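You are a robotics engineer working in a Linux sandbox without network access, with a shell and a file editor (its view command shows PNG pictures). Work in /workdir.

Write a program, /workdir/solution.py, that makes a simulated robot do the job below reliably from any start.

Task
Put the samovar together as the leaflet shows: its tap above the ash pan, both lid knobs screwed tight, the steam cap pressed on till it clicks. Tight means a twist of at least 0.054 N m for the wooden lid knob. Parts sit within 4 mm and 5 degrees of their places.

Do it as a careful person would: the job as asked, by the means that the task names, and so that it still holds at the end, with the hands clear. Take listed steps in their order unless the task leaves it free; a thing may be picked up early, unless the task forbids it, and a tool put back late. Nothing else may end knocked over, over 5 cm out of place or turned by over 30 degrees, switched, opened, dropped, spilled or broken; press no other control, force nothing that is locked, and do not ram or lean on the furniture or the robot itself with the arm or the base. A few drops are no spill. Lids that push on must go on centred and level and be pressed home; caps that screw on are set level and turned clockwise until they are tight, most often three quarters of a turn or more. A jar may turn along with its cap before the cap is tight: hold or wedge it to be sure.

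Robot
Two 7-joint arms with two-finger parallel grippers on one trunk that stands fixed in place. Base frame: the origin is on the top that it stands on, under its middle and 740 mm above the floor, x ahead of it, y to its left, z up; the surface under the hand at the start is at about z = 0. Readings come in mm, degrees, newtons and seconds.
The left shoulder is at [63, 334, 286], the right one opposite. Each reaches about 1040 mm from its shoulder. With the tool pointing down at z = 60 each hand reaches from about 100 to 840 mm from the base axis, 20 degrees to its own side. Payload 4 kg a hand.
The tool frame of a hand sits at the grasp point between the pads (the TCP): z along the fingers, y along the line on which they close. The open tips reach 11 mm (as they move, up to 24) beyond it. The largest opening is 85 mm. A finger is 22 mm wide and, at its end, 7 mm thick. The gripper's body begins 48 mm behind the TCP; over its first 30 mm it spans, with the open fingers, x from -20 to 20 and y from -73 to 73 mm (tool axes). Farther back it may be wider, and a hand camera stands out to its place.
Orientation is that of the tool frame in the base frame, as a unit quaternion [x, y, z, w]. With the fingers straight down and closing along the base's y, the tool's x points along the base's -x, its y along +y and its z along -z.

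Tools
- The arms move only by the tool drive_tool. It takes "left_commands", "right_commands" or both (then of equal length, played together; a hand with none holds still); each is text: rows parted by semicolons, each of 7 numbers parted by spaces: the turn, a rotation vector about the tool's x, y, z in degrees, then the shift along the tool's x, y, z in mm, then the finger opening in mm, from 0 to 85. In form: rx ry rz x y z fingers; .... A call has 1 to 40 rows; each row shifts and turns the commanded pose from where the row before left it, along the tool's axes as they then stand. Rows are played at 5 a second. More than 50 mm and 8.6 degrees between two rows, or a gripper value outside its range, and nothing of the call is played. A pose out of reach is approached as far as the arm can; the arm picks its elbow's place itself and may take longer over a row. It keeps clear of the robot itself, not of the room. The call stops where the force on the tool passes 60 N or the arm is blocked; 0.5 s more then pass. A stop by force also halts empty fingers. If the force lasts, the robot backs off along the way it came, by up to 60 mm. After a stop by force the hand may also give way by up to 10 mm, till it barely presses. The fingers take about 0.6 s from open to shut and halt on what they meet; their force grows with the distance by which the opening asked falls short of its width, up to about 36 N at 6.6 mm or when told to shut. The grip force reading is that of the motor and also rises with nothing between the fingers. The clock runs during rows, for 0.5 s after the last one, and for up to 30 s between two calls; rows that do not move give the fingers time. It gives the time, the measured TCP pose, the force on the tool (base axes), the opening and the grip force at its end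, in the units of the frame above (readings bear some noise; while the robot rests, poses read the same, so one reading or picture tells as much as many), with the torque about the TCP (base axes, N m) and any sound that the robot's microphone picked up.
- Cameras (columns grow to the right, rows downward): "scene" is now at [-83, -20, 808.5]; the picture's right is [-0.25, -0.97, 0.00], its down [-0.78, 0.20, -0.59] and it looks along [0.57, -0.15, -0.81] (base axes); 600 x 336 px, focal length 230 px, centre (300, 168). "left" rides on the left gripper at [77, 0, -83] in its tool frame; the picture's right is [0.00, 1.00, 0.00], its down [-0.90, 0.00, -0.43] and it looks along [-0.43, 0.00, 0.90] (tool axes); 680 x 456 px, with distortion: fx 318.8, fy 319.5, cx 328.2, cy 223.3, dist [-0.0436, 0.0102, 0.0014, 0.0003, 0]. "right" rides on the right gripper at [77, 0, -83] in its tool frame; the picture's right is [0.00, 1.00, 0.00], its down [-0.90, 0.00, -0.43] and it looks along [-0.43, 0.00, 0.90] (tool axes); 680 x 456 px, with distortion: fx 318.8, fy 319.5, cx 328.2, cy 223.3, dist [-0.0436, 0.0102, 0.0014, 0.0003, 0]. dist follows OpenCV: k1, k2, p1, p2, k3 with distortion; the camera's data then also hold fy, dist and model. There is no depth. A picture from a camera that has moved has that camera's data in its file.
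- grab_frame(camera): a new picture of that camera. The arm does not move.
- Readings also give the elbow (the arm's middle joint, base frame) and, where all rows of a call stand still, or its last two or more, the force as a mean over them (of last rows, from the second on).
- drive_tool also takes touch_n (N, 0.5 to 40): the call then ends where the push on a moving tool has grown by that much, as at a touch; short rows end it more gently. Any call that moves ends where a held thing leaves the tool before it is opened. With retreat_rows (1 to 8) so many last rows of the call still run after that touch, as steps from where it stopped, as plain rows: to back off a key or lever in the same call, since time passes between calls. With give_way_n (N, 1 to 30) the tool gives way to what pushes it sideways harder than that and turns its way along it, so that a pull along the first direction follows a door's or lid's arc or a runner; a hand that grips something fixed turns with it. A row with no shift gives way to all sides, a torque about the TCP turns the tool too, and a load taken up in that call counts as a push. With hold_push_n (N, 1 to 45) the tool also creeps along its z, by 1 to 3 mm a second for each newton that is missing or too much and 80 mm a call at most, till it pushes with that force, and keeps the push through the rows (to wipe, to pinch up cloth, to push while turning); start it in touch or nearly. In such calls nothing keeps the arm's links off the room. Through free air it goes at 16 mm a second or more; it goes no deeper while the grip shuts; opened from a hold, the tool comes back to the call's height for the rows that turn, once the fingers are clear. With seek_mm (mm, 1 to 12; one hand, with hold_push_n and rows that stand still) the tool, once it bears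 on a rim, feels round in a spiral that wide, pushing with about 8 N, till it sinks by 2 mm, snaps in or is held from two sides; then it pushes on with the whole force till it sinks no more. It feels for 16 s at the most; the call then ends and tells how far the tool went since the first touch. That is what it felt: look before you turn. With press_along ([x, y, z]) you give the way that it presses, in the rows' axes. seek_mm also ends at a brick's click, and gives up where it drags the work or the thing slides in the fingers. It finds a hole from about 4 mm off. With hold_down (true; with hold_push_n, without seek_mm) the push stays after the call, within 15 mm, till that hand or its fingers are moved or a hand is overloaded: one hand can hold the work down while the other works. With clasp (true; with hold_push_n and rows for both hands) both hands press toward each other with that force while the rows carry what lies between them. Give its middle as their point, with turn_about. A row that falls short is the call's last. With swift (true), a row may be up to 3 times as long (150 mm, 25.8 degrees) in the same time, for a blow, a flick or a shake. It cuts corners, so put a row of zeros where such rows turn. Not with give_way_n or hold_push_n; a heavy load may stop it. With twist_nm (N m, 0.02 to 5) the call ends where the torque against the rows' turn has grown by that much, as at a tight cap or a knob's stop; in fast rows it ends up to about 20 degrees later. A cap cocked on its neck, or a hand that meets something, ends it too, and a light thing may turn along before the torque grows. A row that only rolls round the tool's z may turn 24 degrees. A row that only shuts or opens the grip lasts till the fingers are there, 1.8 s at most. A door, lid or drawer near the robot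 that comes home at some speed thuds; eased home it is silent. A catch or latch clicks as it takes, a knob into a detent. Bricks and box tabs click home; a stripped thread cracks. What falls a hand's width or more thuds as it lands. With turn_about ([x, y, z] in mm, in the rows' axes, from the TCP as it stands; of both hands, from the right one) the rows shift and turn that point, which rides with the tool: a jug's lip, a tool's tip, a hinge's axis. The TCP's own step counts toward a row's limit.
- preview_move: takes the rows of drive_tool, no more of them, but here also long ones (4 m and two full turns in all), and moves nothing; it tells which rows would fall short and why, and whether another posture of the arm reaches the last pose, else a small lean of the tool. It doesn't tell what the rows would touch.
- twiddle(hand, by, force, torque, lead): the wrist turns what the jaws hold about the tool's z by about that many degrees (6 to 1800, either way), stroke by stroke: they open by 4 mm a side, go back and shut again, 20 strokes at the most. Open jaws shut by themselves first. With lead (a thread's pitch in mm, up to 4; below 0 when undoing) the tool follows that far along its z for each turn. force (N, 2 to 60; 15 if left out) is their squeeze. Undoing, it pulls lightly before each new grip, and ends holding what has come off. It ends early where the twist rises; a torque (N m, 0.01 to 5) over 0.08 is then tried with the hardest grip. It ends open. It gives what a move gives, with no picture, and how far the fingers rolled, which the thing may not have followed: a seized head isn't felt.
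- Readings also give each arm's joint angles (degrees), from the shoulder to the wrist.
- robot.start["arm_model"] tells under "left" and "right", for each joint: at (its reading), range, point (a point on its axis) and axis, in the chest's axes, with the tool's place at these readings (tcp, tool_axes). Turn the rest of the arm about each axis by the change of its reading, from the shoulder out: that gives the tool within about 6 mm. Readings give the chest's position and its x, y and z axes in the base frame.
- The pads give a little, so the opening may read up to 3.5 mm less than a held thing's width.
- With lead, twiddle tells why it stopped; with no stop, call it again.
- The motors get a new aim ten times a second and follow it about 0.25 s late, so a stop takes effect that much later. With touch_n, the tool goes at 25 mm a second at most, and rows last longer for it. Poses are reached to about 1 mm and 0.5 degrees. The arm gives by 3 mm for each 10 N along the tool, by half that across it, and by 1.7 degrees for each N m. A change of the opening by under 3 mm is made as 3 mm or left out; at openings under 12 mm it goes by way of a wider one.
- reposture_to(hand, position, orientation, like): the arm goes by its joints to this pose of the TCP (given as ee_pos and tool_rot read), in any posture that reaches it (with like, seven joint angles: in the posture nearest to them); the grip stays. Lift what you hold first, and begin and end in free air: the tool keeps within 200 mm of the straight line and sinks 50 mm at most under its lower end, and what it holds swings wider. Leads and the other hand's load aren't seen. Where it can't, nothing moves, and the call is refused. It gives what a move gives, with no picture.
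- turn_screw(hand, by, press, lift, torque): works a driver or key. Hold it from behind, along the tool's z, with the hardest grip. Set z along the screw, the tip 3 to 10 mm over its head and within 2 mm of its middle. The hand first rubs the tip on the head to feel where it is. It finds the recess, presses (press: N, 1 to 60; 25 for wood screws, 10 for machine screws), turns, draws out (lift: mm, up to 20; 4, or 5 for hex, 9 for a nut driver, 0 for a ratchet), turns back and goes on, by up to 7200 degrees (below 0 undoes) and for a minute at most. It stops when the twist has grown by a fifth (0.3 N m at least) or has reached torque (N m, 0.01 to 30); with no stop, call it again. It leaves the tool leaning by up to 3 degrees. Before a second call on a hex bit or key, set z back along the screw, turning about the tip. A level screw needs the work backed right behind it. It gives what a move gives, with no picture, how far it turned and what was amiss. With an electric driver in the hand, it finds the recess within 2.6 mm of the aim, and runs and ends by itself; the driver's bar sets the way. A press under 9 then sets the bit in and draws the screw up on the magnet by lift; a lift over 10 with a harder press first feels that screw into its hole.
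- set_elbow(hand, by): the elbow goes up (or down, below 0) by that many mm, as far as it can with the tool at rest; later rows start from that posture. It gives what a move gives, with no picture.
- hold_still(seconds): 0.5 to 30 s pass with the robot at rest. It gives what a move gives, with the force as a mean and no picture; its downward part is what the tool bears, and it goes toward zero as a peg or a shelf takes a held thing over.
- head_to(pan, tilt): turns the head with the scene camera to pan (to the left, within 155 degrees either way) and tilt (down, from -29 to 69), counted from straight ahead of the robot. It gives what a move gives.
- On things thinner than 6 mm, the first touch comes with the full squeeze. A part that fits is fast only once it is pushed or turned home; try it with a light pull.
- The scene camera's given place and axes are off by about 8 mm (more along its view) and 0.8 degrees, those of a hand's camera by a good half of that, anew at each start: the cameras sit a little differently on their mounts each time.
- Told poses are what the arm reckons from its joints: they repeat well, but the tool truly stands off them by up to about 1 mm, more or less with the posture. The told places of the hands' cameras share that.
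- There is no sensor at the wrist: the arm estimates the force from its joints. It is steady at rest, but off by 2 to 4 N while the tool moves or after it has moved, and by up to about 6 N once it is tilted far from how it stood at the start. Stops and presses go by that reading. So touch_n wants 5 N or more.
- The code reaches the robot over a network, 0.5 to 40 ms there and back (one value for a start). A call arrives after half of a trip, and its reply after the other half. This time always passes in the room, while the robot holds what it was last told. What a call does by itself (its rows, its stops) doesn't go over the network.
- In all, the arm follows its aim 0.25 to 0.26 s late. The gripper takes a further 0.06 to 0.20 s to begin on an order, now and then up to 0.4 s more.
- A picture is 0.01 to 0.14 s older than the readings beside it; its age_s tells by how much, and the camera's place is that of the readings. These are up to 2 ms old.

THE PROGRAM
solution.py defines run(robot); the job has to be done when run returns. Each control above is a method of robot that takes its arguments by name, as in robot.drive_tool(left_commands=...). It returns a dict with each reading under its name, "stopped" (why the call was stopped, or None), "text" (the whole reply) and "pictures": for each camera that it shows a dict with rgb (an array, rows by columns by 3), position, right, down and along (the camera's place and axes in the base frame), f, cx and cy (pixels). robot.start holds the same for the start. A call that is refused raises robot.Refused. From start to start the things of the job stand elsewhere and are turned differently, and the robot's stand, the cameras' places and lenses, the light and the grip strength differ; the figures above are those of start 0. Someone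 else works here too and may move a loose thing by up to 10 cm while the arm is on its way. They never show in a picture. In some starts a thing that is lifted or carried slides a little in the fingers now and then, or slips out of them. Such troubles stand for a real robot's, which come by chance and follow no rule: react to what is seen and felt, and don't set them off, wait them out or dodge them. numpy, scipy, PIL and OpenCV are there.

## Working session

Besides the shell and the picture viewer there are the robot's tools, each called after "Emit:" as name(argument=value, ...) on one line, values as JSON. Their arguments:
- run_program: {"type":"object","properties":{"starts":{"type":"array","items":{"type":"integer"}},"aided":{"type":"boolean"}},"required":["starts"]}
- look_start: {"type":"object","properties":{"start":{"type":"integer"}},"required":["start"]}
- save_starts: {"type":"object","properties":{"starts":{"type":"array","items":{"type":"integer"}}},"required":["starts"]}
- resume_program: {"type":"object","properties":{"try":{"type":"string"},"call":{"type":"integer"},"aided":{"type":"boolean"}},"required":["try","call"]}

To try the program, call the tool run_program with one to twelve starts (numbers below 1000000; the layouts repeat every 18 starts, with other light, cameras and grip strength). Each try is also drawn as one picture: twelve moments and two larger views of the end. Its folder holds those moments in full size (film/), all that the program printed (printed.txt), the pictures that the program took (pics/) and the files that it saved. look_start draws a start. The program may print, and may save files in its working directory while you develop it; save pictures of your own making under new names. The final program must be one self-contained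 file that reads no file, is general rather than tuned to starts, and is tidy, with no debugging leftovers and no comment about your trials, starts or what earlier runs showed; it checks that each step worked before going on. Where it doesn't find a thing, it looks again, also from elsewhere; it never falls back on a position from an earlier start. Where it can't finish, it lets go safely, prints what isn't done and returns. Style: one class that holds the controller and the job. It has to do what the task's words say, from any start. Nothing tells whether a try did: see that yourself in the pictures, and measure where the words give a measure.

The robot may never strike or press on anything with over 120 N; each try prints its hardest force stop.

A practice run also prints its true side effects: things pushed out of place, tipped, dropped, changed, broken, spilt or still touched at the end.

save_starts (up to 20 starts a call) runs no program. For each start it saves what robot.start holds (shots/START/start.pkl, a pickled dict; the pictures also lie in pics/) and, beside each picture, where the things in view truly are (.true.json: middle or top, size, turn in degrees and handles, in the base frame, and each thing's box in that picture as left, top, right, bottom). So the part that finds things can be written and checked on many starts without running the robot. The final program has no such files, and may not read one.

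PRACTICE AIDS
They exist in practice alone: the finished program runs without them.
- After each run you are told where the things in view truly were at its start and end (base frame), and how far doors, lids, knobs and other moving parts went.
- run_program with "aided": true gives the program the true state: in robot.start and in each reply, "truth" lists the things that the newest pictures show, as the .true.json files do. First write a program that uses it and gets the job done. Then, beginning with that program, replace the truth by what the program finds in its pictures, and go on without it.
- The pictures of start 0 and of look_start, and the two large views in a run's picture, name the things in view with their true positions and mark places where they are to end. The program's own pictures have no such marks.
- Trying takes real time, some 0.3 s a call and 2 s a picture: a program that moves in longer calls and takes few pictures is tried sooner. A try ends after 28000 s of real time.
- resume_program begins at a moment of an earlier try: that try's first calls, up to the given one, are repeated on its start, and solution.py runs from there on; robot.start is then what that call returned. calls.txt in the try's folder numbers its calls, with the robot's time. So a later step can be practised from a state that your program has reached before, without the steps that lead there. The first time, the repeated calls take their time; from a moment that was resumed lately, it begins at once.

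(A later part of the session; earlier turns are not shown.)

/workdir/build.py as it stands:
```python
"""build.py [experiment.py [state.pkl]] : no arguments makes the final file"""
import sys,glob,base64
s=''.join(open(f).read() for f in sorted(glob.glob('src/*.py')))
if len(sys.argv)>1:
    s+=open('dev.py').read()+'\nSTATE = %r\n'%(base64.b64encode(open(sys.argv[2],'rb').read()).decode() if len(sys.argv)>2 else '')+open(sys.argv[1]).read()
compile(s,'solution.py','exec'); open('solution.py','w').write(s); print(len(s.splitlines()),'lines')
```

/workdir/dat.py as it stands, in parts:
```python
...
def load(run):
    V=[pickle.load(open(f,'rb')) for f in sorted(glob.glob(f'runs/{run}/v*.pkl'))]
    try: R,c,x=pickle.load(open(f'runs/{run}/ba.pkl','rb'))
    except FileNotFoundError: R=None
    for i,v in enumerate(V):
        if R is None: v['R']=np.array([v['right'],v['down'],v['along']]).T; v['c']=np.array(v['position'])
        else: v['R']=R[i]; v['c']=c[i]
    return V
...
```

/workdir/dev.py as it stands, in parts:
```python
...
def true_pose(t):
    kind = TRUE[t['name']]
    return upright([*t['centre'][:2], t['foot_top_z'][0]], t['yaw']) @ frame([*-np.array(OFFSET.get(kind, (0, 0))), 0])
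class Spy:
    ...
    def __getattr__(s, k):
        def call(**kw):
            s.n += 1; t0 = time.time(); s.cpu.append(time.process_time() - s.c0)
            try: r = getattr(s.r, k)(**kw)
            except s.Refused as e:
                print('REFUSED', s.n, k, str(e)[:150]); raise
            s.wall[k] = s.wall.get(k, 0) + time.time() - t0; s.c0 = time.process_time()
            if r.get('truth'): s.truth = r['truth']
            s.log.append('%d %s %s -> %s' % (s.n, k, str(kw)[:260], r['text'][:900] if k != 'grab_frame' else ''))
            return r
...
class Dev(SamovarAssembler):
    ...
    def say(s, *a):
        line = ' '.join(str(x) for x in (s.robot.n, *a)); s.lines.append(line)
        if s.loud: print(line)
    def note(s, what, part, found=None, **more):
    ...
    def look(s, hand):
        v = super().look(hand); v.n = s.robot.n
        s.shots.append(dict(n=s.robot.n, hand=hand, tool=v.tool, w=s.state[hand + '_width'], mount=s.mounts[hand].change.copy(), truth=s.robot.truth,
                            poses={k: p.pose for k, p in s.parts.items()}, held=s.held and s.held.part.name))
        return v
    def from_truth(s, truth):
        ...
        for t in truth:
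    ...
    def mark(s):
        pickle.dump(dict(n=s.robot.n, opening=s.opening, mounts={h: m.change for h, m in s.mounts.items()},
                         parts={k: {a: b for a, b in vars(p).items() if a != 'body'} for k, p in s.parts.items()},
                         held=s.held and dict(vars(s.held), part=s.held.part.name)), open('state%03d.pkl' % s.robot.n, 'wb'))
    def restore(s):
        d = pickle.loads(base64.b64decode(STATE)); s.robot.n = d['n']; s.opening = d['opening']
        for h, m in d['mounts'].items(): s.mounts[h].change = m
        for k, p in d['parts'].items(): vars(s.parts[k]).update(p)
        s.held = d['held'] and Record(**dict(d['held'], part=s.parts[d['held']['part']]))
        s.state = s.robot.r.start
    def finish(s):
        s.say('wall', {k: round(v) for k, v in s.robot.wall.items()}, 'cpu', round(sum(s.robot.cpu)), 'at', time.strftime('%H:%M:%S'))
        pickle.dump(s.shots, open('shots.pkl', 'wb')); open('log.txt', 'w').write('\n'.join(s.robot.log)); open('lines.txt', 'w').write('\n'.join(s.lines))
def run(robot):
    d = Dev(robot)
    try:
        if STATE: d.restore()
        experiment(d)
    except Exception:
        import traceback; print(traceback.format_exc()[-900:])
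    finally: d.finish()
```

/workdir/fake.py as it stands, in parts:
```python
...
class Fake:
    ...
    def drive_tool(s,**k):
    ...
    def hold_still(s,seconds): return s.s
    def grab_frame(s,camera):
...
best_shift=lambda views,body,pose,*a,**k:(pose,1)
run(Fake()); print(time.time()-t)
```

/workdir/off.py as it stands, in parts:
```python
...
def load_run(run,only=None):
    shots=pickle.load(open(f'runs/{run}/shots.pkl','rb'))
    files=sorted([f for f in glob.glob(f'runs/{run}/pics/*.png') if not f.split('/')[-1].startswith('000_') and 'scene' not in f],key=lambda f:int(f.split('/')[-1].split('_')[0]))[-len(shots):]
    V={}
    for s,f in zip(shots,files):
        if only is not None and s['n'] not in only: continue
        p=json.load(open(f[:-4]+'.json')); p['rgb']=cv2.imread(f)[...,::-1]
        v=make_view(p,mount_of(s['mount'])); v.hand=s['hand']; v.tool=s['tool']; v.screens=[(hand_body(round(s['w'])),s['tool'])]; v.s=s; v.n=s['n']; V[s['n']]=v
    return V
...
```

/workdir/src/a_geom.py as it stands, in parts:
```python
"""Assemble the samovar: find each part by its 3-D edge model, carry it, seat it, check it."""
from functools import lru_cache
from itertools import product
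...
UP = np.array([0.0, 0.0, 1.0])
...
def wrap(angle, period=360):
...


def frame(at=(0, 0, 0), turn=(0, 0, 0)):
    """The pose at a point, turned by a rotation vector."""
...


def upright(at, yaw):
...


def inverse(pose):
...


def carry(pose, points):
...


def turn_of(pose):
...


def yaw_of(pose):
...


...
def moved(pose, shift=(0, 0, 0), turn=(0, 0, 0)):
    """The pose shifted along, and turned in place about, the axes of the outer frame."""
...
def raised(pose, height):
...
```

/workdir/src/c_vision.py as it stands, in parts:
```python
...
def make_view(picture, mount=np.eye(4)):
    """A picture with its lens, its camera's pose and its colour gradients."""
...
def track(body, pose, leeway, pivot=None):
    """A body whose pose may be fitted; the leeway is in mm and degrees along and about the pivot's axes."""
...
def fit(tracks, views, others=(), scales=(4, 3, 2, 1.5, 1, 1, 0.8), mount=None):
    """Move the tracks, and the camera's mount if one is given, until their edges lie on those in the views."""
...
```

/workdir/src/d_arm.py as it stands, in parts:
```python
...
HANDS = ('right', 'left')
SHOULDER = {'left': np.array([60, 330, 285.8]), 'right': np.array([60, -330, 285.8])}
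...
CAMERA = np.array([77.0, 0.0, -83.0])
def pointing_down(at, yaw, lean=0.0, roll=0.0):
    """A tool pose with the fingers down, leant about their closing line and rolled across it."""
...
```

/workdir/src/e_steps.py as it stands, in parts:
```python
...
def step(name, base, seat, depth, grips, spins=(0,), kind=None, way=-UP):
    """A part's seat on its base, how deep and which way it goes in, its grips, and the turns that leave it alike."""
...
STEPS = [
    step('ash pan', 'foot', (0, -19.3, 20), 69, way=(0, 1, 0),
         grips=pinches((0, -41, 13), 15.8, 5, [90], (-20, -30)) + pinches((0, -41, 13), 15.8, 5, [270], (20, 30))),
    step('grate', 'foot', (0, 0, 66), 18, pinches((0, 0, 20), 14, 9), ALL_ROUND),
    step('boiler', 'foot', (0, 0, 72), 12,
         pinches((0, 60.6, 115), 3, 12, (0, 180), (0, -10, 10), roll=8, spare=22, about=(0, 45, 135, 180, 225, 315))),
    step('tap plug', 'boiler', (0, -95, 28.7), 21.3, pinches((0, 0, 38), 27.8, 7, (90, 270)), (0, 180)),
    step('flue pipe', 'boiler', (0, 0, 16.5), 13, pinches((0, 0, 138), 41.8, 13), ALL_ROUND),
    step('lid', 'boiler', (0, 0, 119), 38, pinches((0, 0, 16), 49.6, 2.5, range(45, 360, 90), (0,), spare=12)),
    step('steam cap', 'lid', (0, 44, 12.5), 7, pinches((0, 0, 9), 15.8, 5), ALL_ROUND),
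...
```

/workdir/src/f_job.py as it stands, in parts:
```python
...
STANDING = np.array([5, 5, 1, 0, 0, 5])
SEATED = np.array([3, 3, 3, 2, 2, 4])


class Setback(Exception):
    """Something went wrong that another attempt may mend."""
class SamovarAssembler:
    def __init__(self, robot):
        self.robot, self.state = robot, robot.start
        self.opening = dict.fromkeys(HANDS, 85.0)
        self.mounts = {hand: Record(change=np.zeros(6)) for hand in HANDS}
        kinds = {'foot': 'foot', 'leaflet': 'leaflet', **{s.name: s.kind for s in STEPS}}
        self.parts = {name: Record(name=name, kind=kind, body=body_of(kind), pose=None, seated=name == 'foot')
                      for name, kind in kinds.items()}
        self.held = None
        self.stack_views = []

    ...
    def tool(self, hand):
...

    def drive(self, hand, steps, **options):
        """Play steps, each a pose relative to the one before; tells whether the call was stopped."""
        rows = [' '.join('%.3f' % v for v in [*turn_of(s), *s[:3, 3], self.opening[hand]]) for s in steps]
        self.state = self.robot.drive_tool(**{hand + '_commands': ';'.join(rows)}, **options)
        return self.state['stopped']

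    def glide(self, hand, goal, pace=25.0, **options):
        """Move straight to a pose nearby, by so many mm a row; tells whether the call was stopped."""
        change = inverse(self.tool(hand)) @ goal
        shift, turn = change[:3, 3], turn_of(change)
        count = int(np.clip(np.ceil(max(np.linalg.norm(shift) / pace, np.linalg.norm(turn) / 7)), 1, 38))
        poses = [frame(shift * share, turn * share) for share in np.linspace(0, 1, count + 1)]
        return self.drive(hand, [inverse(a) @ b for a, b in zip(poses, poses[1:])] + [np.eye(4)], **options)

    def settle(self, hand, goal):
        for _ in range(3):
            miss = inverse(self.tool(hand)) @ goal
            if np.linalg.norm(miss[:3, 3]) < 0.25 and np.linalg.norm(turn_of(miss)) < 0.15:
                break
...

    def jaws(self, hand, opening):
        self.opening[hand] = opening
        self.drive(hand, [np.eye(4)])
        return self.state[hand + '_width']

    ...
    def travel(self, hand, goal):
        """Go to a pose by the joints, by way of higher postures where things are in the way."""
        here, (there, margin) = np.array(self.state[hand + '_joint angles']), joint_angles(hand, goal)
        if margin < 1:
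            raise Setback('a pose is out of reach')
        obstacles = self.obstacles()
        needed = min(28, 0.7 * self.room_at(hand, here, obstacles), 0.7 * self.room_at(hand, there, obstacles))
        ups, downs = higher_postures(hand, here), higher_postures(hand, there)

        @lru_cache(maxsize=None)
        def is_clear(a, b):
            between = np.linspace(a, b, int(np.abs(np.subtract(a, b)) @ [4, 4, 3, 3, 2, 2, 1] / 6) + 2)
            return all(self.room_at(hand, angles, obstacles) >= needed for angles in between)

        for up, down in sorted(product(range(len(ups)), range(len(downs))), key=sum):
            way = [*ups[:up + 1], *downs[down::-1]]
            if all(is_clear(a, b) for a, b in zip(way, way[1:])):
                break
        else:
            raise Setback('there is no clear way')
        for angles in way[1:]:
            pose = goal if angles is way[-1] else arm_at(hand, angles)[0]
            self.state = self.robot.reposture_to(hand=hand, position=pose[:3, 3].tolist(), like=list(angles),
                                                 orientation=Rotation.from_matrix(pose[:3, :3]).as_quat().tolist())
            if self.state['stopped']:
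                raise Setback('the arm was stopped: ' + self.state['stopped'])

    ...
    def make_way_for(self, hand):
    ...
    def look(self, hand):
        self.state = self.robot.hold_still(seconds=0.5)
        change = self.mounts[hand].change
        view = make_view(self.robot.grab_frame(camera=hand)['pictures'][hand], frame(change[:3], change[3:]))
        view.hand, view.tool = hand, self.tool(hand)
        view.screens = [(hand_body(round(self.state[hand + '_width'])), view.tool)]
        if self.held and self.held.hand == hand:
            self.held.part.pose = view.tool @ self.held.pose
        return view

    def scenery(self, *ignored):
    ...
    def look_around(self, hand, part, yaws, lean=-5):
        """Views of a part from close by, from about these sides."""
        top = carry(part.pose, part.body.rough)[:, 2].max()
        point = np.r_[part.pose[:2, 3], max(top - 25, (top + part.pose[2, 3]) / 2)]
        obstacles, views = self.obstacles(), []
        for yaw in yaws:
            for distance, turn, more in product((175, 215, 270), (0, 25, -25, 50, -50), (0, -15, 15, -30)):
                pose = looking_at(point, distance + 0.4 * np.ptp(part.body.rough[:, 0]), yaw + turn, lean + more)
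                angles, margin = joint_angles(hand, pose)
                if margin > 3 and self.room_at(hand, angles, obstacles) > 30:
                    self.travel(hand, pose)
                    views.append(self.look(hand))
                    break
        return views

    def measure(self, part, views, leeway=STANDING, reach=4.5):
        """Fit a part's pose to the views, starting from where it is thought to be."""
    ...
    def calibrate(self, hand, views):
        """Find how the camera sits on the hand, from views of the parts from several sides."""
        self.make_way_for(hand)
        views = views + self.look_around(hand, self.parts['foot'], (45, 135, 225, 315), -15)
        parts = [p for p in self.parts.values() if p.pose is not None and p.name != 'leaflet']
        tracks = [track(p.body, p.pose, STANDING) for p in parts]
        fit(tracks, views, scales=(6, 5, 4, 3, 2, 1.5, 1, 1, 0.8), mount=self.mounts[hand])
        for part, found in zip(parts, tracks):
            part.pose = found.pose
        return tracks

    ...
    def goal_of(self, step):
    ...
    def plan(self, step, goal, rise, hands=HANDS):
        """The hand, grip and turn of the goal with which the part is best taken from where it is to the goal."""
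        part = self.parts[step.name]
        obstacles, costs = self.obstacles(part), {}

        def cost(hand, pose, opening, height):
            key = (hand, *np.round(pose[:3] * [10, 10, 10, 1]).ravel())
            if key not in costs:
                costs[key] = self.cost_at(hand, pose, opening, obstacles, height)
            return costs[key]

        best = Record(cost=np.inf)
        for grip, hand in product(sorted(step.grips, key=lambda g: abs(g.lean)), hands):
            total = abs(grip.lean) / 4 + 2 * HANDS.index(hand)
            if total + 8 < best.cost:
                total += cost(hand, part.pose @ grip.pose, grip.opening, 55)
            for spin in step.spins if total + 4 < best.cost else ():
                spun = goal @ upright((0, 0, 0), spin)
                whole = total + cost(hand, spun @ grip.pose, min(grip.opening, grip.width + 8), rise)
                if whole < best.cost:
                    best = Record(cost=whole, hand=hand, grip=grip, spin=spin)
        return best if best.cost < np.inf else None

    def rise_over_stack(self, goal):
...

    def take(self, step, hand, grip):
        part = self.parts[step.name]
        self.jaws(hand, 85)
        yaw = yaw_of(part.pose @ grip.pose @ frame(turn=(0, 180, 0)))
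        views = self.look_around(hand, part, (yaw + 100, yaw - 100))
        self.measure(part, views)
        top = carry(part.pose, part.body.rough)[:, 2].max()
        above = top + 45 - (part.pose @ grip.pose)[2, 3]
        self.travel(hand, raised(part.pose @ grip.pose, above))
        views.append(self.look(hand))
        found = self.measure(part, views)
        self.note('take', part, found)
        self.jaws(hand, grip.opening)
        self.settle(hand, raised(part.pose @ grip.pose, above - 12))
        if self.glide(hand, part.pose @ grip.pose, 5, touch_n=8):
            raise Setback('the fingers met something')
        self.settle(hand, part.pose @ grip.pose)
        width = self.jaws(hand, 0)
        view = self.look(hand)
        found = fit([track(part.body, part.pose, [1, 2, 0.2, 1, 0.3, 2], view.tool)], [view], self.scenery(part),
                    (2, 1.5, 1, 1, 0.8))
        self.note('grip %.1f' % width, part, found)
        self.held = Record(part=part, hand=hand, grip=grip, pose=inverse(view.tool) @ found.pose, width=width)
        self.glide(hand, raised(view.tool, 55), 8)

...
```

```bash
cd /workdir; cat runs/010_start0/lines.txt; head -20 runs/010_start2/lines.txt
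```

```text
0 12:24:39
2 arrive [-0.42, -0.27, 0.4, -0.13, -0.09, 0.04]
3 zero [-0.38, -0.18, 0.3, -0.11, 0.02, 0.04]
4 zero [-0.38, -0.18, 0.3, -0.13, -0.09, 0.04]
5 zero [-0.38, -0.18, 0.3, -0.13, -0.09, 0.04]
6 x 1 [0.42, -0.37, 0.2, -0.13, -0.09, 0.15] [197.0, -284.9, 681.0]
7 x 1 [0.08, -0.46, 0.3, -0.13, -0.09, 0.04] [197.0, -284.9, 681.0]
8 x 1 [-0.22, -0.46, 0.3, -0.13, -0.09, 0.04] [197.0, -284.9, 681.0]
9 x 1 [-0.52, -0.46, 0.3, -0.13, -0.09, 0.04] [197.0, -284.9, 681.0]
10 x 1 [0.04, -0.45, 0.4, -0.13, -0.09, 0.15] [198.0, -284.9, 681.0]
11 x -1 [0.34, -0.45, 0.4, -0.13, -0.09, 0.04] [198.1, -284.0, 681.0]
12 x -1 [-0.46, -0.26, 0.2, -0.13, -0.09, 0.04] [197.1, -285.1, 680.9]
13 x -1 [-0.16, -0.26, 0.1, -0.11, 0.02, 0.04] [197.1, -285.1, 680.9]
14 x -1 [0.14, -0.26, 0.1, -0.13, -0.09, 0.04] [197.1, -285.1, 680.9]
15 x -1 [0.44, -0.26, 0.1, -0.13, -0.09, 0.04] [197.1, -285.1, 680.9]
16 zero4 [0.44, -0.26, 0.1, -0.13, -0.09, 0.04]
17 zero4 [-0.55, -0.33, 0.2, -0.13, -0.09, 0.04]
18 zero4 [-0.45, -0.37, 0.3, -0.13, -0.09, 0.04]
19 down [0.34, -0.23, -0.2, -0.13, -0.09, 0.04] [198.0, -284.0, 681.1]
20 down [0.03, -0.22, 0.1, -0.11, 0.02, 0.04] [199.0, -283.9, 680.1]
21 down [0.15, -0.16, -0.3, -0.13, -0.09, 0.04] [200.8, -283.0, 680.0]
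22 down [0.03, -0.22, 0.6, -0.13, -0.09, 0.04] [203.0, -283.1, 679.2]
23 down [0.43, -0.58, -0.2, -0.13, -0.09, 0.04] [203.9, -282.1, 677.9]
24 down [0.25, -0.2, 0.3, -0.13, -0.09, 0.04] [205.9, -281.1, 676.8]
25 touch [-0.38, 0.14, 0.6, -0.13, -0.09, 0.04] [207.1, -280.9, 677.0]
26 touch [-0.21, 0.29, 0.1, -0.13, -0.09, 0.04] [209.0, -280.0, 676.0]
27 touch [0.07, 0.19, -0.1, -0.13, -0.09, 0.04] [211.3, -280.2, 675.0]
28 y [0.09, 0.14, 0.1, -0.13, -0.09, 0.15]
29 y [0.31, 0.02, 0.0, -0.13, -0.09, 0.15]
30 y [0.25, -0.03, -0.1, -0.11, 0.02, 0.04]
31 y [-0.23, -0.34, -0.1, -0.13, -0.09, 0.04]
31 wall {'reposture_to': 42, 'drive_tool': 82} cpu 2 at 12:26:430 12:24:40
2 arrive [-0.48, -0.15, 0.3, -0.25, -0.07, 0.04]
3 zero [-0.41, 0.04, 0.1, -0.25, -0.07, 0.04]
4 zero [-0.41, 0.04, 0.2, -0.25, -0.07, 0.04]
5 zero [-0.41, 0.04, 0.2, -0.25, -0.07, 0.04]
6 x 1 [0.34, 0.3, 0.1, -0.25, -0.07, 0.04] [196.0, -280.9, 681.0]
7 x 1 [0.01, 0.2, 0.2, -0.25, -0.07, 0.04] [196.0, -280.9, 681.0]
8 x 1 [-0.29, 0.2, 0.1, -0.25, -0.07, 0.04] [196.0, -280.9, 681.0]
9 x 1 [-0.59, 0.2, 0.1, -0.25, -0.07, 0.04] [196.0, -280.9, 681.0]
10 x 1 [0.24, 0.11, 0.1, -0.25, -0.07, 0.04] [197.0, -280.9, 680.9]
11 x -1 [0.54, 0.11, 0.2, -0.25, -0.07, 0.04] [197.0, -280.9, 680.9]
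12 x -1 [-0.42, 0.15, 0.3, -0.25, -0.07, 0.04] [196.0, -281.1, 681.0]
13 x -1 [0.01, 0.2, 0.2, -0.25, -0.07, 0.04] [196.0, -281.1, 681.0]
14 x -1 [0.31, 0.2, 0.2, -0.25, -0.07, 0.04] [196.0, -281.1, 681.0]
15 x -1 [-0.26, -0.12, 0.3, -0.25, -0.07, 0.04] [194.9, -281.1, 681.1]
16 zero4 [-0.16, -0.15, 0.2, -0.25, -0.07, 0.04]
17 zero4 [-0.16, -0.15, 0.2, -0.25, -0.07, 0.04]
18 zero4 [-0.16, -0.15, 0.2, -0.25, -0.07, 0.04]
19 down [0.21, 0.56, -0.1, -0.25, -0.07, 0.04] [196.9, -279.9, 680.8]
20 down [0.0, 0.0, 0.1, -0.25, -0.07, 0.04] [198.1, -280.1, 680.0]
```

```bash
cd /workdir && python - <<'EOF'
import re,numpy as np
for st in (0,8):
  txt=open(f'/workdir/runs/010_start{st}/log.txt').read()
  for m in list(re.finditer(r'^(\d+) (\w+) (\{.*?) -> (.*?)(?=^\d+ \w+ \{|\Z)',txt,re.S|re.M))[1:(31 if st==0 else 18)]:
    print(m[1],re.search(r'right_ee_pos: (.*)',m[4])[1],re.search(r'right_joint angles: (.*)',m[4])[1],re.search(r'right_ft_force: (.*)',m[4])[1])
EOF
```

```text
2 [479.7, -169.6, 299.6] [20.5, 20.0, -0.4, 83.2, 0.2, 76.9, -41.0] [-0.8, -0.9, -0.5]
3 [479.7, -169.7, 299.7] [20.5, 20.0, -0.4, 83.2, 0.2, 76.9, -41.0] [-0.9, -0.9, -0.6]
4 [479.7, -169.7, 299.7] [20.5, 20.0, -0.4, 83.2, 0.2, 76.9, -41.0] [-0.8, -0.9, -0.5]
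5 [479.7, -169.7, 299.7] [20.5, 20.0, -0.4, 83.2, 0.2, 76.9, -41.0] [-1.0, -0.9, -0.5]
6 [480.8, -169.9, 299.8] [20.4, 20.1, -0.4, 83.1, 0.2, 76.9, -41.0] [-1.0, -1.0, -0.6]
7 [480.8, -169.8, 299.7] [20.4, 20.1, -0.4, 83.1, 0.2, 76.9, -41.0] [-0.9, -1.0, -0.6]
8 [480.8, -169.8, 299.7] [20.4, 20.1, -0.4, 83.1, 0.2, 76.9, -41.0] [-1.0, -1.0, -0.6]
9 [480.8, -169.8, 299.7] [20.4, 20.1, -0.4, 83.1, 0.2, 76.9, -41.0] [-1.0, -1.0, -0.6]
10 [481.6, -170.1, 299.6] [20.3, 20.2, -0.4, 82.9, 0.2, 77.0, -40.9] [-1.2, -0.9, -0.5]
11 [481.6, -170.1, 299.6] [20.3, 20.2, -0.4, 82.9, 0.2, 77.0, -40.9] [-1.3, -0.9, -0.5]
12 [480.5, -169.9, 299.8] [20.4, 20.1, -0.4, 83.1, 0.2, 76.9, -41.0] [-1.1, -0.8, -0.5]
13 [480.5, -169.9, 299.9] [20.4, 20.1, -0.4, 83.1, 0.2, 76.9, -41.0] [-1.1, -0.8, -0.4]
14 [480.5, -169.9, 299.9] [20.4, 20.1, -0.4, 83.1, 0.2, 76.9, -41.0] [-1.1, -0.8, -0.4]
15 [480.5, -169.9, 299.9] [20.4, 20.1, -0.4, 83.1, 0.2, 76.9, -41.0] [-1.1, -0.9, -0.4]
16 [480.5, -169.9, 299.9] [20.4, 20.1, -0.4, 83.1, 0.2, 76.9, -41.0] [-1.1, -0.9, -0.4]
17 [479.6, -169.5, 299.8] [20.5, 20.0, -0.4, 83.2, 0.2, 76.8, -41.0] [-1.0, -1.2, -0.1]
18 [479.7, -169.5, 299.7] [20.5, 20.0, -0.4, 83.2, 0.2, 76.9, -41.0] [-0.9, -1.4, -0.1]
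19 [480.4, -169.9, 294.2] [20.4, 20.3, -0.4, 83.9, 0.2, 76.0, -41.0] [-0.9, -0.7, 0.9]
20 [480.1, -169.8, 287.9] [20.4, 20.4, -0.4, 84.8, 0.2, 74.8, -41.0] [-1.3, -0.6, 0.8]
21 [480.2, -169.9, 282.3] [20.4, 20.7, -0.4, 85.6, 0.2, 73.9, -41.0] [-0.8, -1.0, 0.9]
22 [480.1, -169.8, 275.4] [20.4, 20.9, -0.4, 86.4, 0.2, 72.8, -41.0] [-0.4, -0.7, 0.5]
23 [480.6, -169.6, 270.2] [20.4, 21.2, -0.4, 87.1, 0.2, 71.9, -41.0] [0.1, -0.7, 0.4]
24 [480.3, -169.9, 263.7] [20.4, 21.5, -0.5, 87.9, 0.2, 70.8, -41.0] [-0.2, -0.6, 0.8]
25 [479.6, -170.0, 257.4] [20.4, 21.7, -0.5, 88.8, 0.2, 69.7, -41.0] [-0.1, -0.2, 0.8]
26 [479.7, -170.2, 251.9] [20.4, 21.9, -0.5, 89.5, 0.2, 68.7, -41.0] [-0.2, 0.1, 0.7]
27 [480.0, -170.2, 246.1] [20.4, 22.3, -0.5, 90.1, 0.2, 67.7, -41.0] [-0.1, 0.3, 0.5]
28 [479.7, -171.1, 245.9] [20.3, 22.2, -0.4, 90.3, 0.2, 67.7, -40.9] [-0.2, 0.1, 0.9]
29 [479.6, -172.0, 246.0] [20.2, 22.1, -0.4, 90.4, 0.2, 67.6, -40.8] [0.0, 0.0, 0.7]
30 [479.9, -171.0, 246.1] [20.3, 22.2, -0.4, 90.2, 0.2, 67.7, -40.9] [-0.3, 0.1, 0.5]
31 [479.9, -169.6, 246.1] [20.4, 22.3, -0.5, 90.1, 0.2, 67.7, -41.0] [-0.2, 0.1, 0.4]
2 [480.3, -170.4, 300.0] [21.4, 20.1, 1.0, 83.1, -0.3, 77.1, -40.3] [-0.4, -0.9, 0.7]
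3 [480.2, -170.4, 300.0] [21.4, 20.1, 1.0, 83.1, -0.3, 77.1, -40.3] [-0.3, -0.9, 0.8]
4 [480.2, -170.4, 300.0] [21.4, 20.1, 1.0, 83.1, -0.3, 77.1, -40.3] [-0.4, -1.0, 0.8]
5 [480.2, -170.4, 300.0] [21.4, 20.1, 1.0, 83.1, -0.3, 77.1, -40.3] [-0.4, -0.9, 0.8]
6 [480.2, -170.4, 300.0] [21.4, 20.1, 1.0, 83.1, -0.3, 77.1, -40.3] [-0.5, -0.9, 0.8]
7 [480.2, -170.4, 300.0] [21.4, 20.1, 1.0, 83.1, -0.3, 77.1, -40.3] [-0.3, -0.9, 0.7]
8 [480.2, -170.4, 300.0] [21.4, 20.1, 1.0, 83.1, -0.3, 77.1, -40.3] [-0.4, -1.0, 0.9]
9 [481.2, -171.1, 300.2] [21.3, 20.1, 1.0, 82.9, -0.3, 77.1, -40.2] [-0.7, -0.6, 1.1]
10 [481.2, -171.0, 300.1] [21.3, 20.1, 1.0, 83.0, -0.3, 77.1, -40.2] [-0.7, -0.7, 1.0]
11 [481.2, -171.0, 300.2] [21.3, 20.1, 1.0, 83.0, -0.3, 77.1, -40.2] [-0.8, -0.7, 1.1]
12 [481.2, -171.0, 300.2] [21.3, 20.1, 1.0, 83.0, -0.3, 77.1, -40.2] [-0.8, -0.6, 0.8]
13 [480.3, -170.4, 300.0] [21.4, 20.1, 1.0, 83.1, -0.3, 77.1, -40.3] [-0.2, -0.7, 0.8]
14 [480.3, -170.5, 300.1] [21.4, 20.1, 1.0, 83.1, -0.3, 77.1, -40.3] [-0.1, -0.7, 0.8]
15 [480.3, -170.5, 300.0] [21.4, 20.1, 1.0, 83.1, -0.3, 77.1, -40.3] [-0.2, -0.7, 0.6]
16 [480.3, -170.5, 300.0] [21.4, 20.1, 1.0, 83.1, -0.3, 77.1, -40.3] [-0.2, -0.8, 0.8]
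17 [480.3, -170.5, 300.0] [21.4, 20.1, 1.0, 83.1, -0.3, 77.1, -40.3] [-0.2, -0.7, 0.8]
18 [480.3, -170.5, 300.0] [21.4, 20.1, 1.0, 83.1, -0.3, 77.1, -40.3] [-0.3, -0.8, 0.7]
```

```bash
cd /workdir && grep -E 'stopped in row' runs/009_start0/log.txt | cut -c1-330 | sed -n '1,3p'; python - <<'EOF'
import pickle
S=pickle.load(open('/workdir/runs/009_start0/shots.pkl','rb')); o={}
for s in S:
    for t in s['truth']: o[t['name']]=(t['centre'],t['foot_top_z'])
print({k:v for k,v in o.items() if k in('fire grate','samovar boiler','flue pipe','boiler lid','ash pan')})
EOF
python - <<'EOF'
s=open('/workdir/src/f_job.py').read()
a=s.index("    def drive(self"); b=s.index("    def jaws(self")
s=s[:a]+'''    def drive(self, hand, steps, **options):
        """Play steps, each a pose relative to the one before; tells whether the call was stopped."""
        rows = [' '.join('%.3f' % v for v in [*turn_of(s), *s[:3, 3], self.opening[hand]]) for s in steps]
        self.state = self.robot.drive_tool(**{hand + '_commands': ';'.join(rows)}, **options)
        aim = reduce(np.matmul, steps, self.aim[hand])
        astray = self.state['stopped'] or np.linalg.norm((aim - self.tool(hand))[:3, 3]) > 3
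        self.aim[hand] = self.tool(hand) if astray else aim
        return self.state['stopped']

    def glide(self, hand, goal, pace=25.0, **options):
        """Move straight to a pose nearby, by so many mm a row; tells whether the call was stopped."""
        change = inverse(self.aim[hand]) @ goal
        shift, turn = change[:3, 3], turn_of(change)
        count = int(np.clip(np.ceil(max(np.linalg.norm(shift) / pace, np.linalg.norm(turn) / 7)), 1, 39))
        poses = [frame(shift * share, turn * share) for share in np.linspace(0, 1, count + 1)]
        return self.drive(hand, [inverse(a) @ b for a, b in zip(poses, poses[1:])] + [np.eye(4)], **options)

'''+s[b:]
s=s.replace("        self.held = None\n        self.stack_views = []","        self.aim = {hand: self.tool(hand) for hand in HANDS}\n        self.held = None\n        self.stack_views = []")
s=s.replace("""            if self.state['stopped']:
                raise Setback('the arm was stopped""","""            self.aim[hand] = self.tool(hand) if self.state['stopped'] else pose
            if self.state['stopped']:
                raise Setback('the arm was stopped""")
s=s.replace("""        self.state = self.robot.hold_still(seconds=0.5)
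        change = self.mounts[hand].change
        view = make_view(self.robot.grab_frame(camera=hand)['pictures'][hand], frame(change[:3], change[3:]))
        view.hand, view.tool = hand, self.tool(hand)
""","""        change, tool = self.mounts[hand].change, self.tool(hand)
        picture = {**self.robot.grab_frame(camera=hand)['pictures'][hand], 'position': carry(tool, CAMERA)}
        view = make_view(picture, frame(change[:3], change[3:]))
        view.hand, view.tool = hand, tool
""")
s=s.replace("""                    self.travel(hand, pose)
                    views.append""","""                    self.travel(hand, pose)
                    self.drive(hand, [np.eye(4)])
                    views.append""")
s=s.replace("scales=(6, 5, 4, 3, 2, 1.5, 1, 1, 0.8)","scales=(18, 8, 4, 2, 1.5, 1, 1, 0.8)")
a=s.index("    def take(self"); b=s.index("def run(robot)")
s=s[:a]+'''    def heading(self, hand, pose=None):
        """The tool's yaw, counted so that a plain difference is what the wrist has to turn."""
        pose = self.tool(hand) if pose is None else pose
        bearing = np.degrees(np.arctan2(*(pose[:3, 3] - SHOULDER[hand])[1::-1]))
        return bearing + (yaw_of(pose @ frame(turn=(0, 180, 0))) - bearing) % 360

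    def other_side(self, hand, pose, toward):
        """A yaw a good quarter turn from the pose's, on the side of another yaw if the wrist allows."""
        yaw = self.heading(hand, pose)
        bearing = np.degrees(np.arctan2(*(pose[:3, 3] - SHOULDER[hand])[1::-1]))
        return min((yaw - 100, yaw + 100), key=lambda side: abs(side - toward) + 999 * (abs(side - bearing - 180) > 165))

    def take(self, step, hand, grip):
        part = self.parts[step.name]
        views = self.look_around(hand, part, [self.other_side(hand, part.pose @ grip.pose, self.heading(hand))])
        self.measure(part, views, STANDING * [1, 1, 0.3, 1, 1, 1])
        top = carry(part.pose, part.body.rough)[:, 2].max()
        above = top + 45 - (part.pose @ grip.pose)[2, 3]
        self.travel(hand, raised(part.pose @ grip.pose, above))
        self.drive(hand, [np.eye(4)])
        views.append(self.look(hand))
        found = self.measure(part, views)
        self.note('take', part, found)
        self.opening[hand] = grip.opening
        self.glide(hand, raised(part.pose @ grip.pose, above - 15), 4)
        if self.glide(hand, part.pose @ grip.pose, 5, touch_n=8):
            raise Setback('the fingers met something')
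        width = self.jaws(hand, 0)
        view = self.look(hand)
        found = fit([track(part.body, part.pose, [1, 2, 0.2, 1, 0.3, 2], view.tool)], [view], self.scenery(part),
                    (2, 1.5, 1, 1, 0.8))
        self.note('grip %.1f' % width, part, found)
        self.held = Record(part=part, hand=hand, grip=grip, pose=inverse(view.tool) @ found.pose, width=width)
        self.check_load(view)
        self.glide(hand, raised(self.aim[hand], 55), 8)

    def check_load(self, view):
        held = self.held
        found = fit([track(held.part.body, view.tool @ held.pose, [3, 0.5, 3, 1, 4, 1], view.tool)], [view], (),
                    (2, 1.5, 1, 1, 0.8))
        self.note('load %.1f' % self.state[held.hand + '_width'], held.part, found)

    def bring(self, step, spin):
        hand = self.held.hand
        goal = self.goal_of(step)
        way = goal[:3, :3] @ step.way
        end = goal @ upright((0, 0, 0), spin) @ inverse(self.held.pose)
        front = moved(end, -way * (step.depth + 5) + UP * (way[2] == 0))
        self.travel(hand, raised(moved(end, (front - end)[:3, 3] * [1, 1, 0]), self.rise_over_stack(goal)))
        if self.aim[hand][2, 3] > front[2, 3] + 25:
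            self.glide(hand, raised(front, 15), 12)
        self.glide(hand, front, 5, touch_n=8)
        self.check_load(self.look(hand))
        return end, way

    def insert(self, step, hand, end, way):
        level = way[2] == 0
        for offset in PECKS:
            aside = np.cross(way, UP) * offset[0] + UP * (0.9 + offset[1] / 2) if level else np.r_[offset, 0]
            self.glide(hand, moved(end, aside - way * (step.depth + 2.5)), 4)
            self.glide(hand, moved(end, aside + way * (0.5 if level else 4)), 1.5, touch_n=5)
            short = (end - self.tool(hand))[:3, 3] @ way
            self.note('insert', self.held.part, short=(self.tool(hand) - end)[:3, 3])
            if short < min(step.depth / 2, 4.5):
                return
            self.glide(hand, moved(self.aim[hand], -way * (step.depth + 2.5 - short)), 4)
        raise Setback('it does not go in')

    def let_go(self, step):
        hand, part, grip = self.held.hand, self.held.part, self.held.grip
        part.pose = self.tool(hand) @ self.held.pose
        self.jaws(hand, min(grip.opening, grip.width + 8))
        self.held = None
        self.withdraw(hand, part)

    def withdraw(self, hand, part):
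        top = max(carry(p.pose, p.body.rough)[:, 2].max() for p in (part, *self.stack()))
        self.glide(hand, raised(self.aim[hand], max(top + 50 - self.aim[hand][2, 3], 40)), 10)
        self.jaws(hand, 85)

    def stack(self):
        return [part for part in self.parts.values() if part.seated]

    def assemble(self, step):
        part, base = self.parts[step.name], self.parts[step.base]
        goal = self.goal_of(step)
        plan = self.plan(step, goal, self.rise_over_stack(goal))
        hand = plan.hand
        self.make_way_for(hand)
        if not self.stack_views or self.stack_views[0].hand != hand:
            self.stack_views = self.look_around(hand, base, (130, 230))
        self.note('base', base, self.measure(base, self.stack_views, STANDING if base.name == 'foot' else SEATED))
        self.take(step, hand, plan.grip)
        self.seat(step, hand, *self.bring(step, plan.spin))
        self.stack_views = [self.look(hand)]
        self.stack_views += self.look_around(hand, part, [self.other_side(hand, self.tool(hand), 180)])
        self.note('seated', part, self.measure(part, self.stack_views, SEATED))
        part.seated = True

    def seat(self, step, hand, end, way):
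        self.insert(step, hand, end, way)
        self.let_go(step)


'''+s[b:]
s=s.replace("SEATED = np.array([3, 3, 3, 2, 2, 4])\n","""SEATED = np.array([3, 3, 3, 2, 2, 4])
PECKS = [np.zeros(2)] + [radius * np.array([np.cos(angle), np.sin(angle)]) for radius, count in ((1, 5), (2, 9))
                         for angle in np.arange(count) * 4 * np.pi / count]
""")
open('/workdir/src/f_job.py','w').write(s)
s=open('/workdir/src/a_geom.py').read().replace("import lru_cache","import lru_cache, reduce"); open('/workdir/src/a_geom.py','w').write(s)
s=open('/workdir/src/e_steps.py').read().replace("(0, 0, 66), 18","(0, 0, 62.5), 21.5").replace("(0, 0, 72), 12","(0, 0, 72.3), 12").replace("(0, 0, 16.5), 13","(0, 0, 19.7), 13").replace("(0, 0, 119), 38","(0, 0, 118), 43"); open('/workdir/src/e_steps.py','w').write(s)
s=open('/workdir/off.py').read().replace("p['rgb']=cv2","p['position']=carry(s['tool'],CAMERA); p['rgb']=cv2"); open('/workdir/off.py','w').write(s)
s=open('/workdir/dev.py').read().replace("        s.state = s.robot.r.start\n","        s.state = s.robot.r.start; s.aim = d.get('aim', s.aim)\n").replace("dict(n=s.robot.n, opening","dict(n=s.robot.n, aim=s.aim, opening"); open('/workdir/dev.py','w').write(s)
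EOF
cat > x3.py <<'EOF'
def prepare(d, hands=('left', 'right')):
    d.from_truth(d.robot.start['truth'])
    views = {}
    for h in HANDS:
        T = d.tool(h)
        if T[2, 3] < 330: d.glide(h, raised(T, 335 - T[2, 3]))
    for h in hands:
        d.make_way_for(h); sg = np.sign(SHOULDER[h][1]); views[h] = []
        for x, y, yaw in ((420, 430, 180 + 70 * sg), (600, 230, 180), (520, 60, 180 - 80 * sg)) + ((330, 60, 180 - 80 * sg),) * (d.tag == 5):
            d.travel(h, pointing_down((x, sg * y, 335), yaw)); views[h].append(d.look(h)); d.from_truth(d.robot.truth)
    for h in hands[::-1]:
        tr = d.calibrate(h, views[h]); d.say('mount', h, d.mounts[h].change.round(2).tolist(), [round(float(t.score), 2) for t in tr if t.seen > 30])
    d.mark()
def rest(d):
    t = d.state['text']; return ' '.join(l for l in t.split('\n') if l and not l.startswith(('left_', 'right_', 'time_s', 'chest', 'head', 'right joints', 'left joints')))[:400]
def tell(d, h, what, end):
    d.say(what, 't', d.state['time_s'], (d.tool(h) - end)[:3, 3], 'yaw %.0f' % wrap(d.heading(h) - d.heading(h, end)), 'F', d.state[h + '_ft_force'], 'Tz', d.state[h + '_wrist_torque'][2], 'w', d.state[h + '_width'], rest(d))
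def seat(d, step, h, end, way):
    part = d.parts[step.name]
    if step.kind == 'knob':
        d.glide(h, raised(end, -2), 1, touch_n=5); tell(d, h, 'down', end)
        if d.tag in (0, 8, 5) and step.name == 'left knob' and d.tag == 0:
            for i in range(3):
                d.state = d.robot.twiddle(hand=h, by=540, force=15, torque=0.075, lead=1.5); tell(d, h, 'twiddle', end); d.aim[h] = d.tool(h); d.opening[h] = d.state[h + '_width']; d.look(h)
        elif d.tag in (0, 2):
            d.jaws(h, 29); d.drive(h, [frame(turn=(0, 0, -20))] * 2)
            for i in range(9):
                d.jaws(h, 18)
                stop = d.drive(h, [frame(turn=(0, 0, 8))] * 10, twist_nm=0.065, **({'hold_push_n': 3} if step.name == 'right knob' else {})); tell(d, h, 'stroke', end)
                d.jaws(h, 29)
                d.look(h); d.say([(t['centre'], t['yaw'], t['foot_top_z']) for t in d.robot.truth if t['name'] == 'wooden lid knob' and np.linalg.norm(np.array(t['centre']) - end[:3, 3]) < 40])
                back = wrap(d.heading(h, end) + 40 - d.heading(h, d.aim[h])); d.drive(h, [frame(turn=(0, 0, -back / 4))] * 4)
    elif step.name == 'steam cap':
        d.glide(h, raised(end, -2), 1, touch_n=5); tell(d, h, 'down', end)
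        for f in (12, 20, 30, 40):
            d.glide(h, raised(end, -14), 1, touch_n=f); tell(d, h, 'press %d' % f, end)
            if 'click' in d.state['text']: break
    else: d.insert(step, h, end, way)
    d.let_go(step)
Dev.seat = seat
def experiment(d):
    foot = [t for t in d.robot.start['truth'] if t['name'] == 'samovar foot'][0]['centre']
    d.tag = {506: 0, 474: 2, 502: 8, 378: 5}.get(int(foot[0]), 6) if int(foot[1]) != -153 else 6
    d.loud = False; S = {s.name: s for s in STEPS}
    prepare(d, ('right',) if d.tag in (0, 2) else ('left', 'right'))
    names = {0: ['left knob', 'right knob', 'steam cap'], 2: ['steam cap', 'left knob', 'right knob'], 6: ['teapot', 'strainer', 'teapot lid']}.get(d.tag, [n for n in S if 'knob' not in n])
    for n in names:
        if d.tag == 6: d.parts[S[n].base].seated = True
        try: d.assemble(S[n])
        except Setback as e:
            d.say('SETBACK', n, e)
            if d.held: d.let_go(S[n])
        d.mark()
    d.loud = True
EOF
python build.py x3.py; sed -i 's/^run(Fake())/Dev.say=lambda s,*a: print(*a) if a[0] in ("SETBACK","seated") else 0\nFake.twiddle=lambda s,**k:s.s\nrun(Fake())/' fake.py; python fake.py 8 | cut -c1-100;  python fake.py 5 | cut -c1-100; python fake.py 0 | cut -c1-100; python fake.py 6 | cut -c1-100
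```

```text
stopped in row 38 (right hand): the force on the tool changed by as much as was asked; the commanded pose now lies o
stopped in row 10 (right hand): the force on the tool changed by as much as was asked; the commanded pose now lies
stopped in row 8 (right hand): the force on the tool changed by as much as was asked; the commanded pose now
1057 lines
seated ash pan 0.00/116 [0. 0. 0. 0. 0. 0.] err [-87.4 155.9  12.9] 4.0 tilt 0
seated grate 0.00/112 [0. 0. 0. 0. 0. 0.] err [-116.   257.    50.5] -176.0 tilt 0
seated boiler 0.00/1219 [0. 0. 0. 0. 0. 0.] err [ 73.6 248.4  60.3] 4.0 tilt 0
seated tap plug 0.00/98 [0. 0. 0. 0. 0. 0.] err [ 90.8 396.9  85. ] 4.0 tilt 0
seated flue pipe 0.00/418 [0. 0. 0. 0. 0. 0.] err [ 94. 387.  76.] 4.0 tilt 0
seated lid 0.00/524 [0. 0. 0. 0. 0. 0.] err [  67.  -207.   174.3] 9.0 tilt 0
seated steam cap 0.00/0 [0. 0. 0. 0. 0. 0.] err [-181.5 -273.9  172.8] 99.0 tilt 0
seated crown 0.00/559 [0. 0. 0. 0. 0. 0.] err [ -63.  -182.   207.8] 9.0 tilt 0
seated teapot 0.00/790 [0. 0. 0. 0. 0. 0.] err [  -6.3 -362.   237.5] -81.0 tilt 0
SETBACK strainer a pose is out of reach
seated teapot lid 0.00/77 [0. 0. 0. 0. 0. 0.] err [246.  -20.   30.3] 99.0 tilt 0
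27.079262495040894
SETBACK ash pan a pose is out of reach
SETBACK grate a pose is out of reach
seated boiler 0.00/1265 [0. 0. 0. 0. 0. 0.] err [226.9 130.8  60.3] 10.0 tilt 0
SETBACK tap plug a pose is out of reach
seated flue pipe 0.00/375 [0. 0. 0. 0. 0. 0.] err [345. 206.  76.] 130.0 tilt 0
seated lid 0.00/516 [0. 0. 0. 0. 0. 0.] err [ -91.  -173.   174.3] 4.0 tilt 0
seated steam cap 0.00/0 [0. 0. 0. 0. 0. 0.] err [-326.5  -68.4  172.8] 94.0 tilt 0
seated crown 0.00/546 [0. 0. 0. 0. 0. 0.] err [-178.   -73.   207.8] 4.0 tilt 0
seated teapot 0.00/790 [0. 0. 0. 0. 0. 0.] err [-244.7 -250.1  237.5] -86.0 tilt 0
seated strainer 0.00/206 [0. 0. 0. 0. 0. 0.] err [-332.  -155.   267.4] 94.0 tilt 0
SETBACK teapot lid a pose is out of reach
27.308531045913696
seated left knob 0.00/61 [0. 0. 0. 0. 0. 0.] err [-205.     5.    10.5] 148.0 tilt 0
seated right knob 0.00/61 [0. 0. 0. 0. 0. 0.] err [-205.    44.    10.5] 158.0 tilt 0
seated steam cap 0.00/0 [0. 0. 0. 0. 0. 0.] err [-250.   -58.    -1.5] 88.0 tilt 0
11.296571969985962
seated teapot 0.00/732 [0. 0. 0. 0. 0. 0.] err [  49.7 -182.1   29.7] -81.0 tilt 0
seated strainer 0.00/207 [0. 0. 0. 0. 0. 0.] err [ -76.  -157.    59.6] 99.0 tilt 0
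seated teapot lid 0.00/90 [0. 0. 0. 0. 0. 0.] err [ 169.  -187.    89.9] -141.0 tilt 0
14.743290901184082Traceback (most recent call last):
  File "<stdin>", line 4, in <module>
KeyError: 'foot_top_z'
```

```bash
cd /workdir && grep -E 'stopped in row' runs/009_start0/log.txt | head -1 | cut -c1-900; grep -A3 'stopped in row' runs/009_start0/log.txt | head -4 | cut -c1-300;  python - <<'EOF'
import pickle
S=pickle.load(open('/workdir/runs/009_start0/shots.pkl','rb')); o={}
for s in S:
    for t in s['truth']: o[t['name']]=(t['centre'],t.get('foot_top_z'),)
print({k:v for k,v in o.items() if k in('fire grate','samovar boiler','flue pipe','boiler lid','ash pan')}); print([t for s in S for t in s['truth'] if 'foot_top_z' not in t][-1])
EOF
sed "s/            d.say('SETBACK', n, e)/            import traceback; d.say('SETBACK', n, e, [(f.name,f.line[:60]) for f in traceback.extract_tb(e.__traceback__)[-2:-1]])/" x3.py > /tmp/x3b.py; python build.py /tmp/x3b.py;  python fake.py 5 | grep SETB;  python fake.py 8 | grep SETB
```

```text
stopped in row 38 (right hand): the force on the tool changed by as much as was asked; the commanded pose now lies o
stopped in row 38 (right hand): the force on the tool changed by as much as was asked; the commanded pose now lies o
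82 drive_tool {'right_commands': '0.000 0.000 0.000 0.000 0.000 0.000 23.800'} -> time_s: 206.6
left_ee_pos: [300.1, 540.3, 379.7]
left_tool_rot: [1.0, 0.0, 0.0, -0.002]
{'fire grate': ([505.0, -165.0, 76.0], [62.0, 89.0]), 'samovar boiler': ([529.0, -179.0, 135.0], [72.0, 197.0]), 'flue pipe': ([505.0, -165.0, 167.0], [92.0, 242.0]), 'boiler lid': ([506.0, -164.0, 201.0], [190.0, 212.0]), 'ash pan': ([522.0, -175.0, 33.0], [20.0, 46.0])}
{'name': 'teal t-shirt', 'centre': [184.0, -661.0, 31.0], 'corners': [[87.0, -625.0, 17.0], [176.0, -771.0, 51.0], [283.0, -635.0, 13.0], [209.0, -547.0, 3.0]], 'top_z': 97.0, 'own_corners': [[150.0, -633.0, 2.0], [208.0, -644.0, 1.0], [270.0, -629.0, 1.0], [136.0, -698.0, 1.0]], 'lies_open': 0.2, 'neck': [241.0, -676.0, 22.0]}
1057 lines
SETBACK ash pan a pose is out of reach [('take', '')]
SETBACK grate a pose is out of reach [('take', '')]
SETBACK tap plug a pose is out of reach [('take', '')]
SETBACK teapot lid a pose is out of reach [('take', '')]
SETBACK strainer a pose is out of reach [('take', '')]
```

```bash
cd /workdir && python - <<'EOF'
s=open('/workdir/src/f_job.py').read()
s=s.replace("""            if total + 8 < best.cost:
                total += cost(hand, part.pose @ grip.pose, grip.opening, 55)
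            for spin""","""            if total + 8 >= best.cost:
                continue
            total += cost(hand, part.pose @ grip.pose, grip.opening, 55)
            for spin""")
open('/workdir/src/f_job.py','w').write(s)
s=open('/workdir/dev.py').read().replace("r['text'][:900]","r['text'][:1600]").replace("t['foot_top_z'][0]], t['yaw'])","t['foot_top_z'][0]], t['yaw'])")
open('/workdir/dev.py','w').write(s)
EOF
python build.py /tmp/x3b.py;  python fake.py 5 | grep -E 'SETB|Error|^[0-9]';  python fake.py 8 | grep -E 'SETB|Error|^[0-9]'; python build.py x3.py
```

```text
1058 lines
30.6306471824646
23.74086093902588
1058 lines
```

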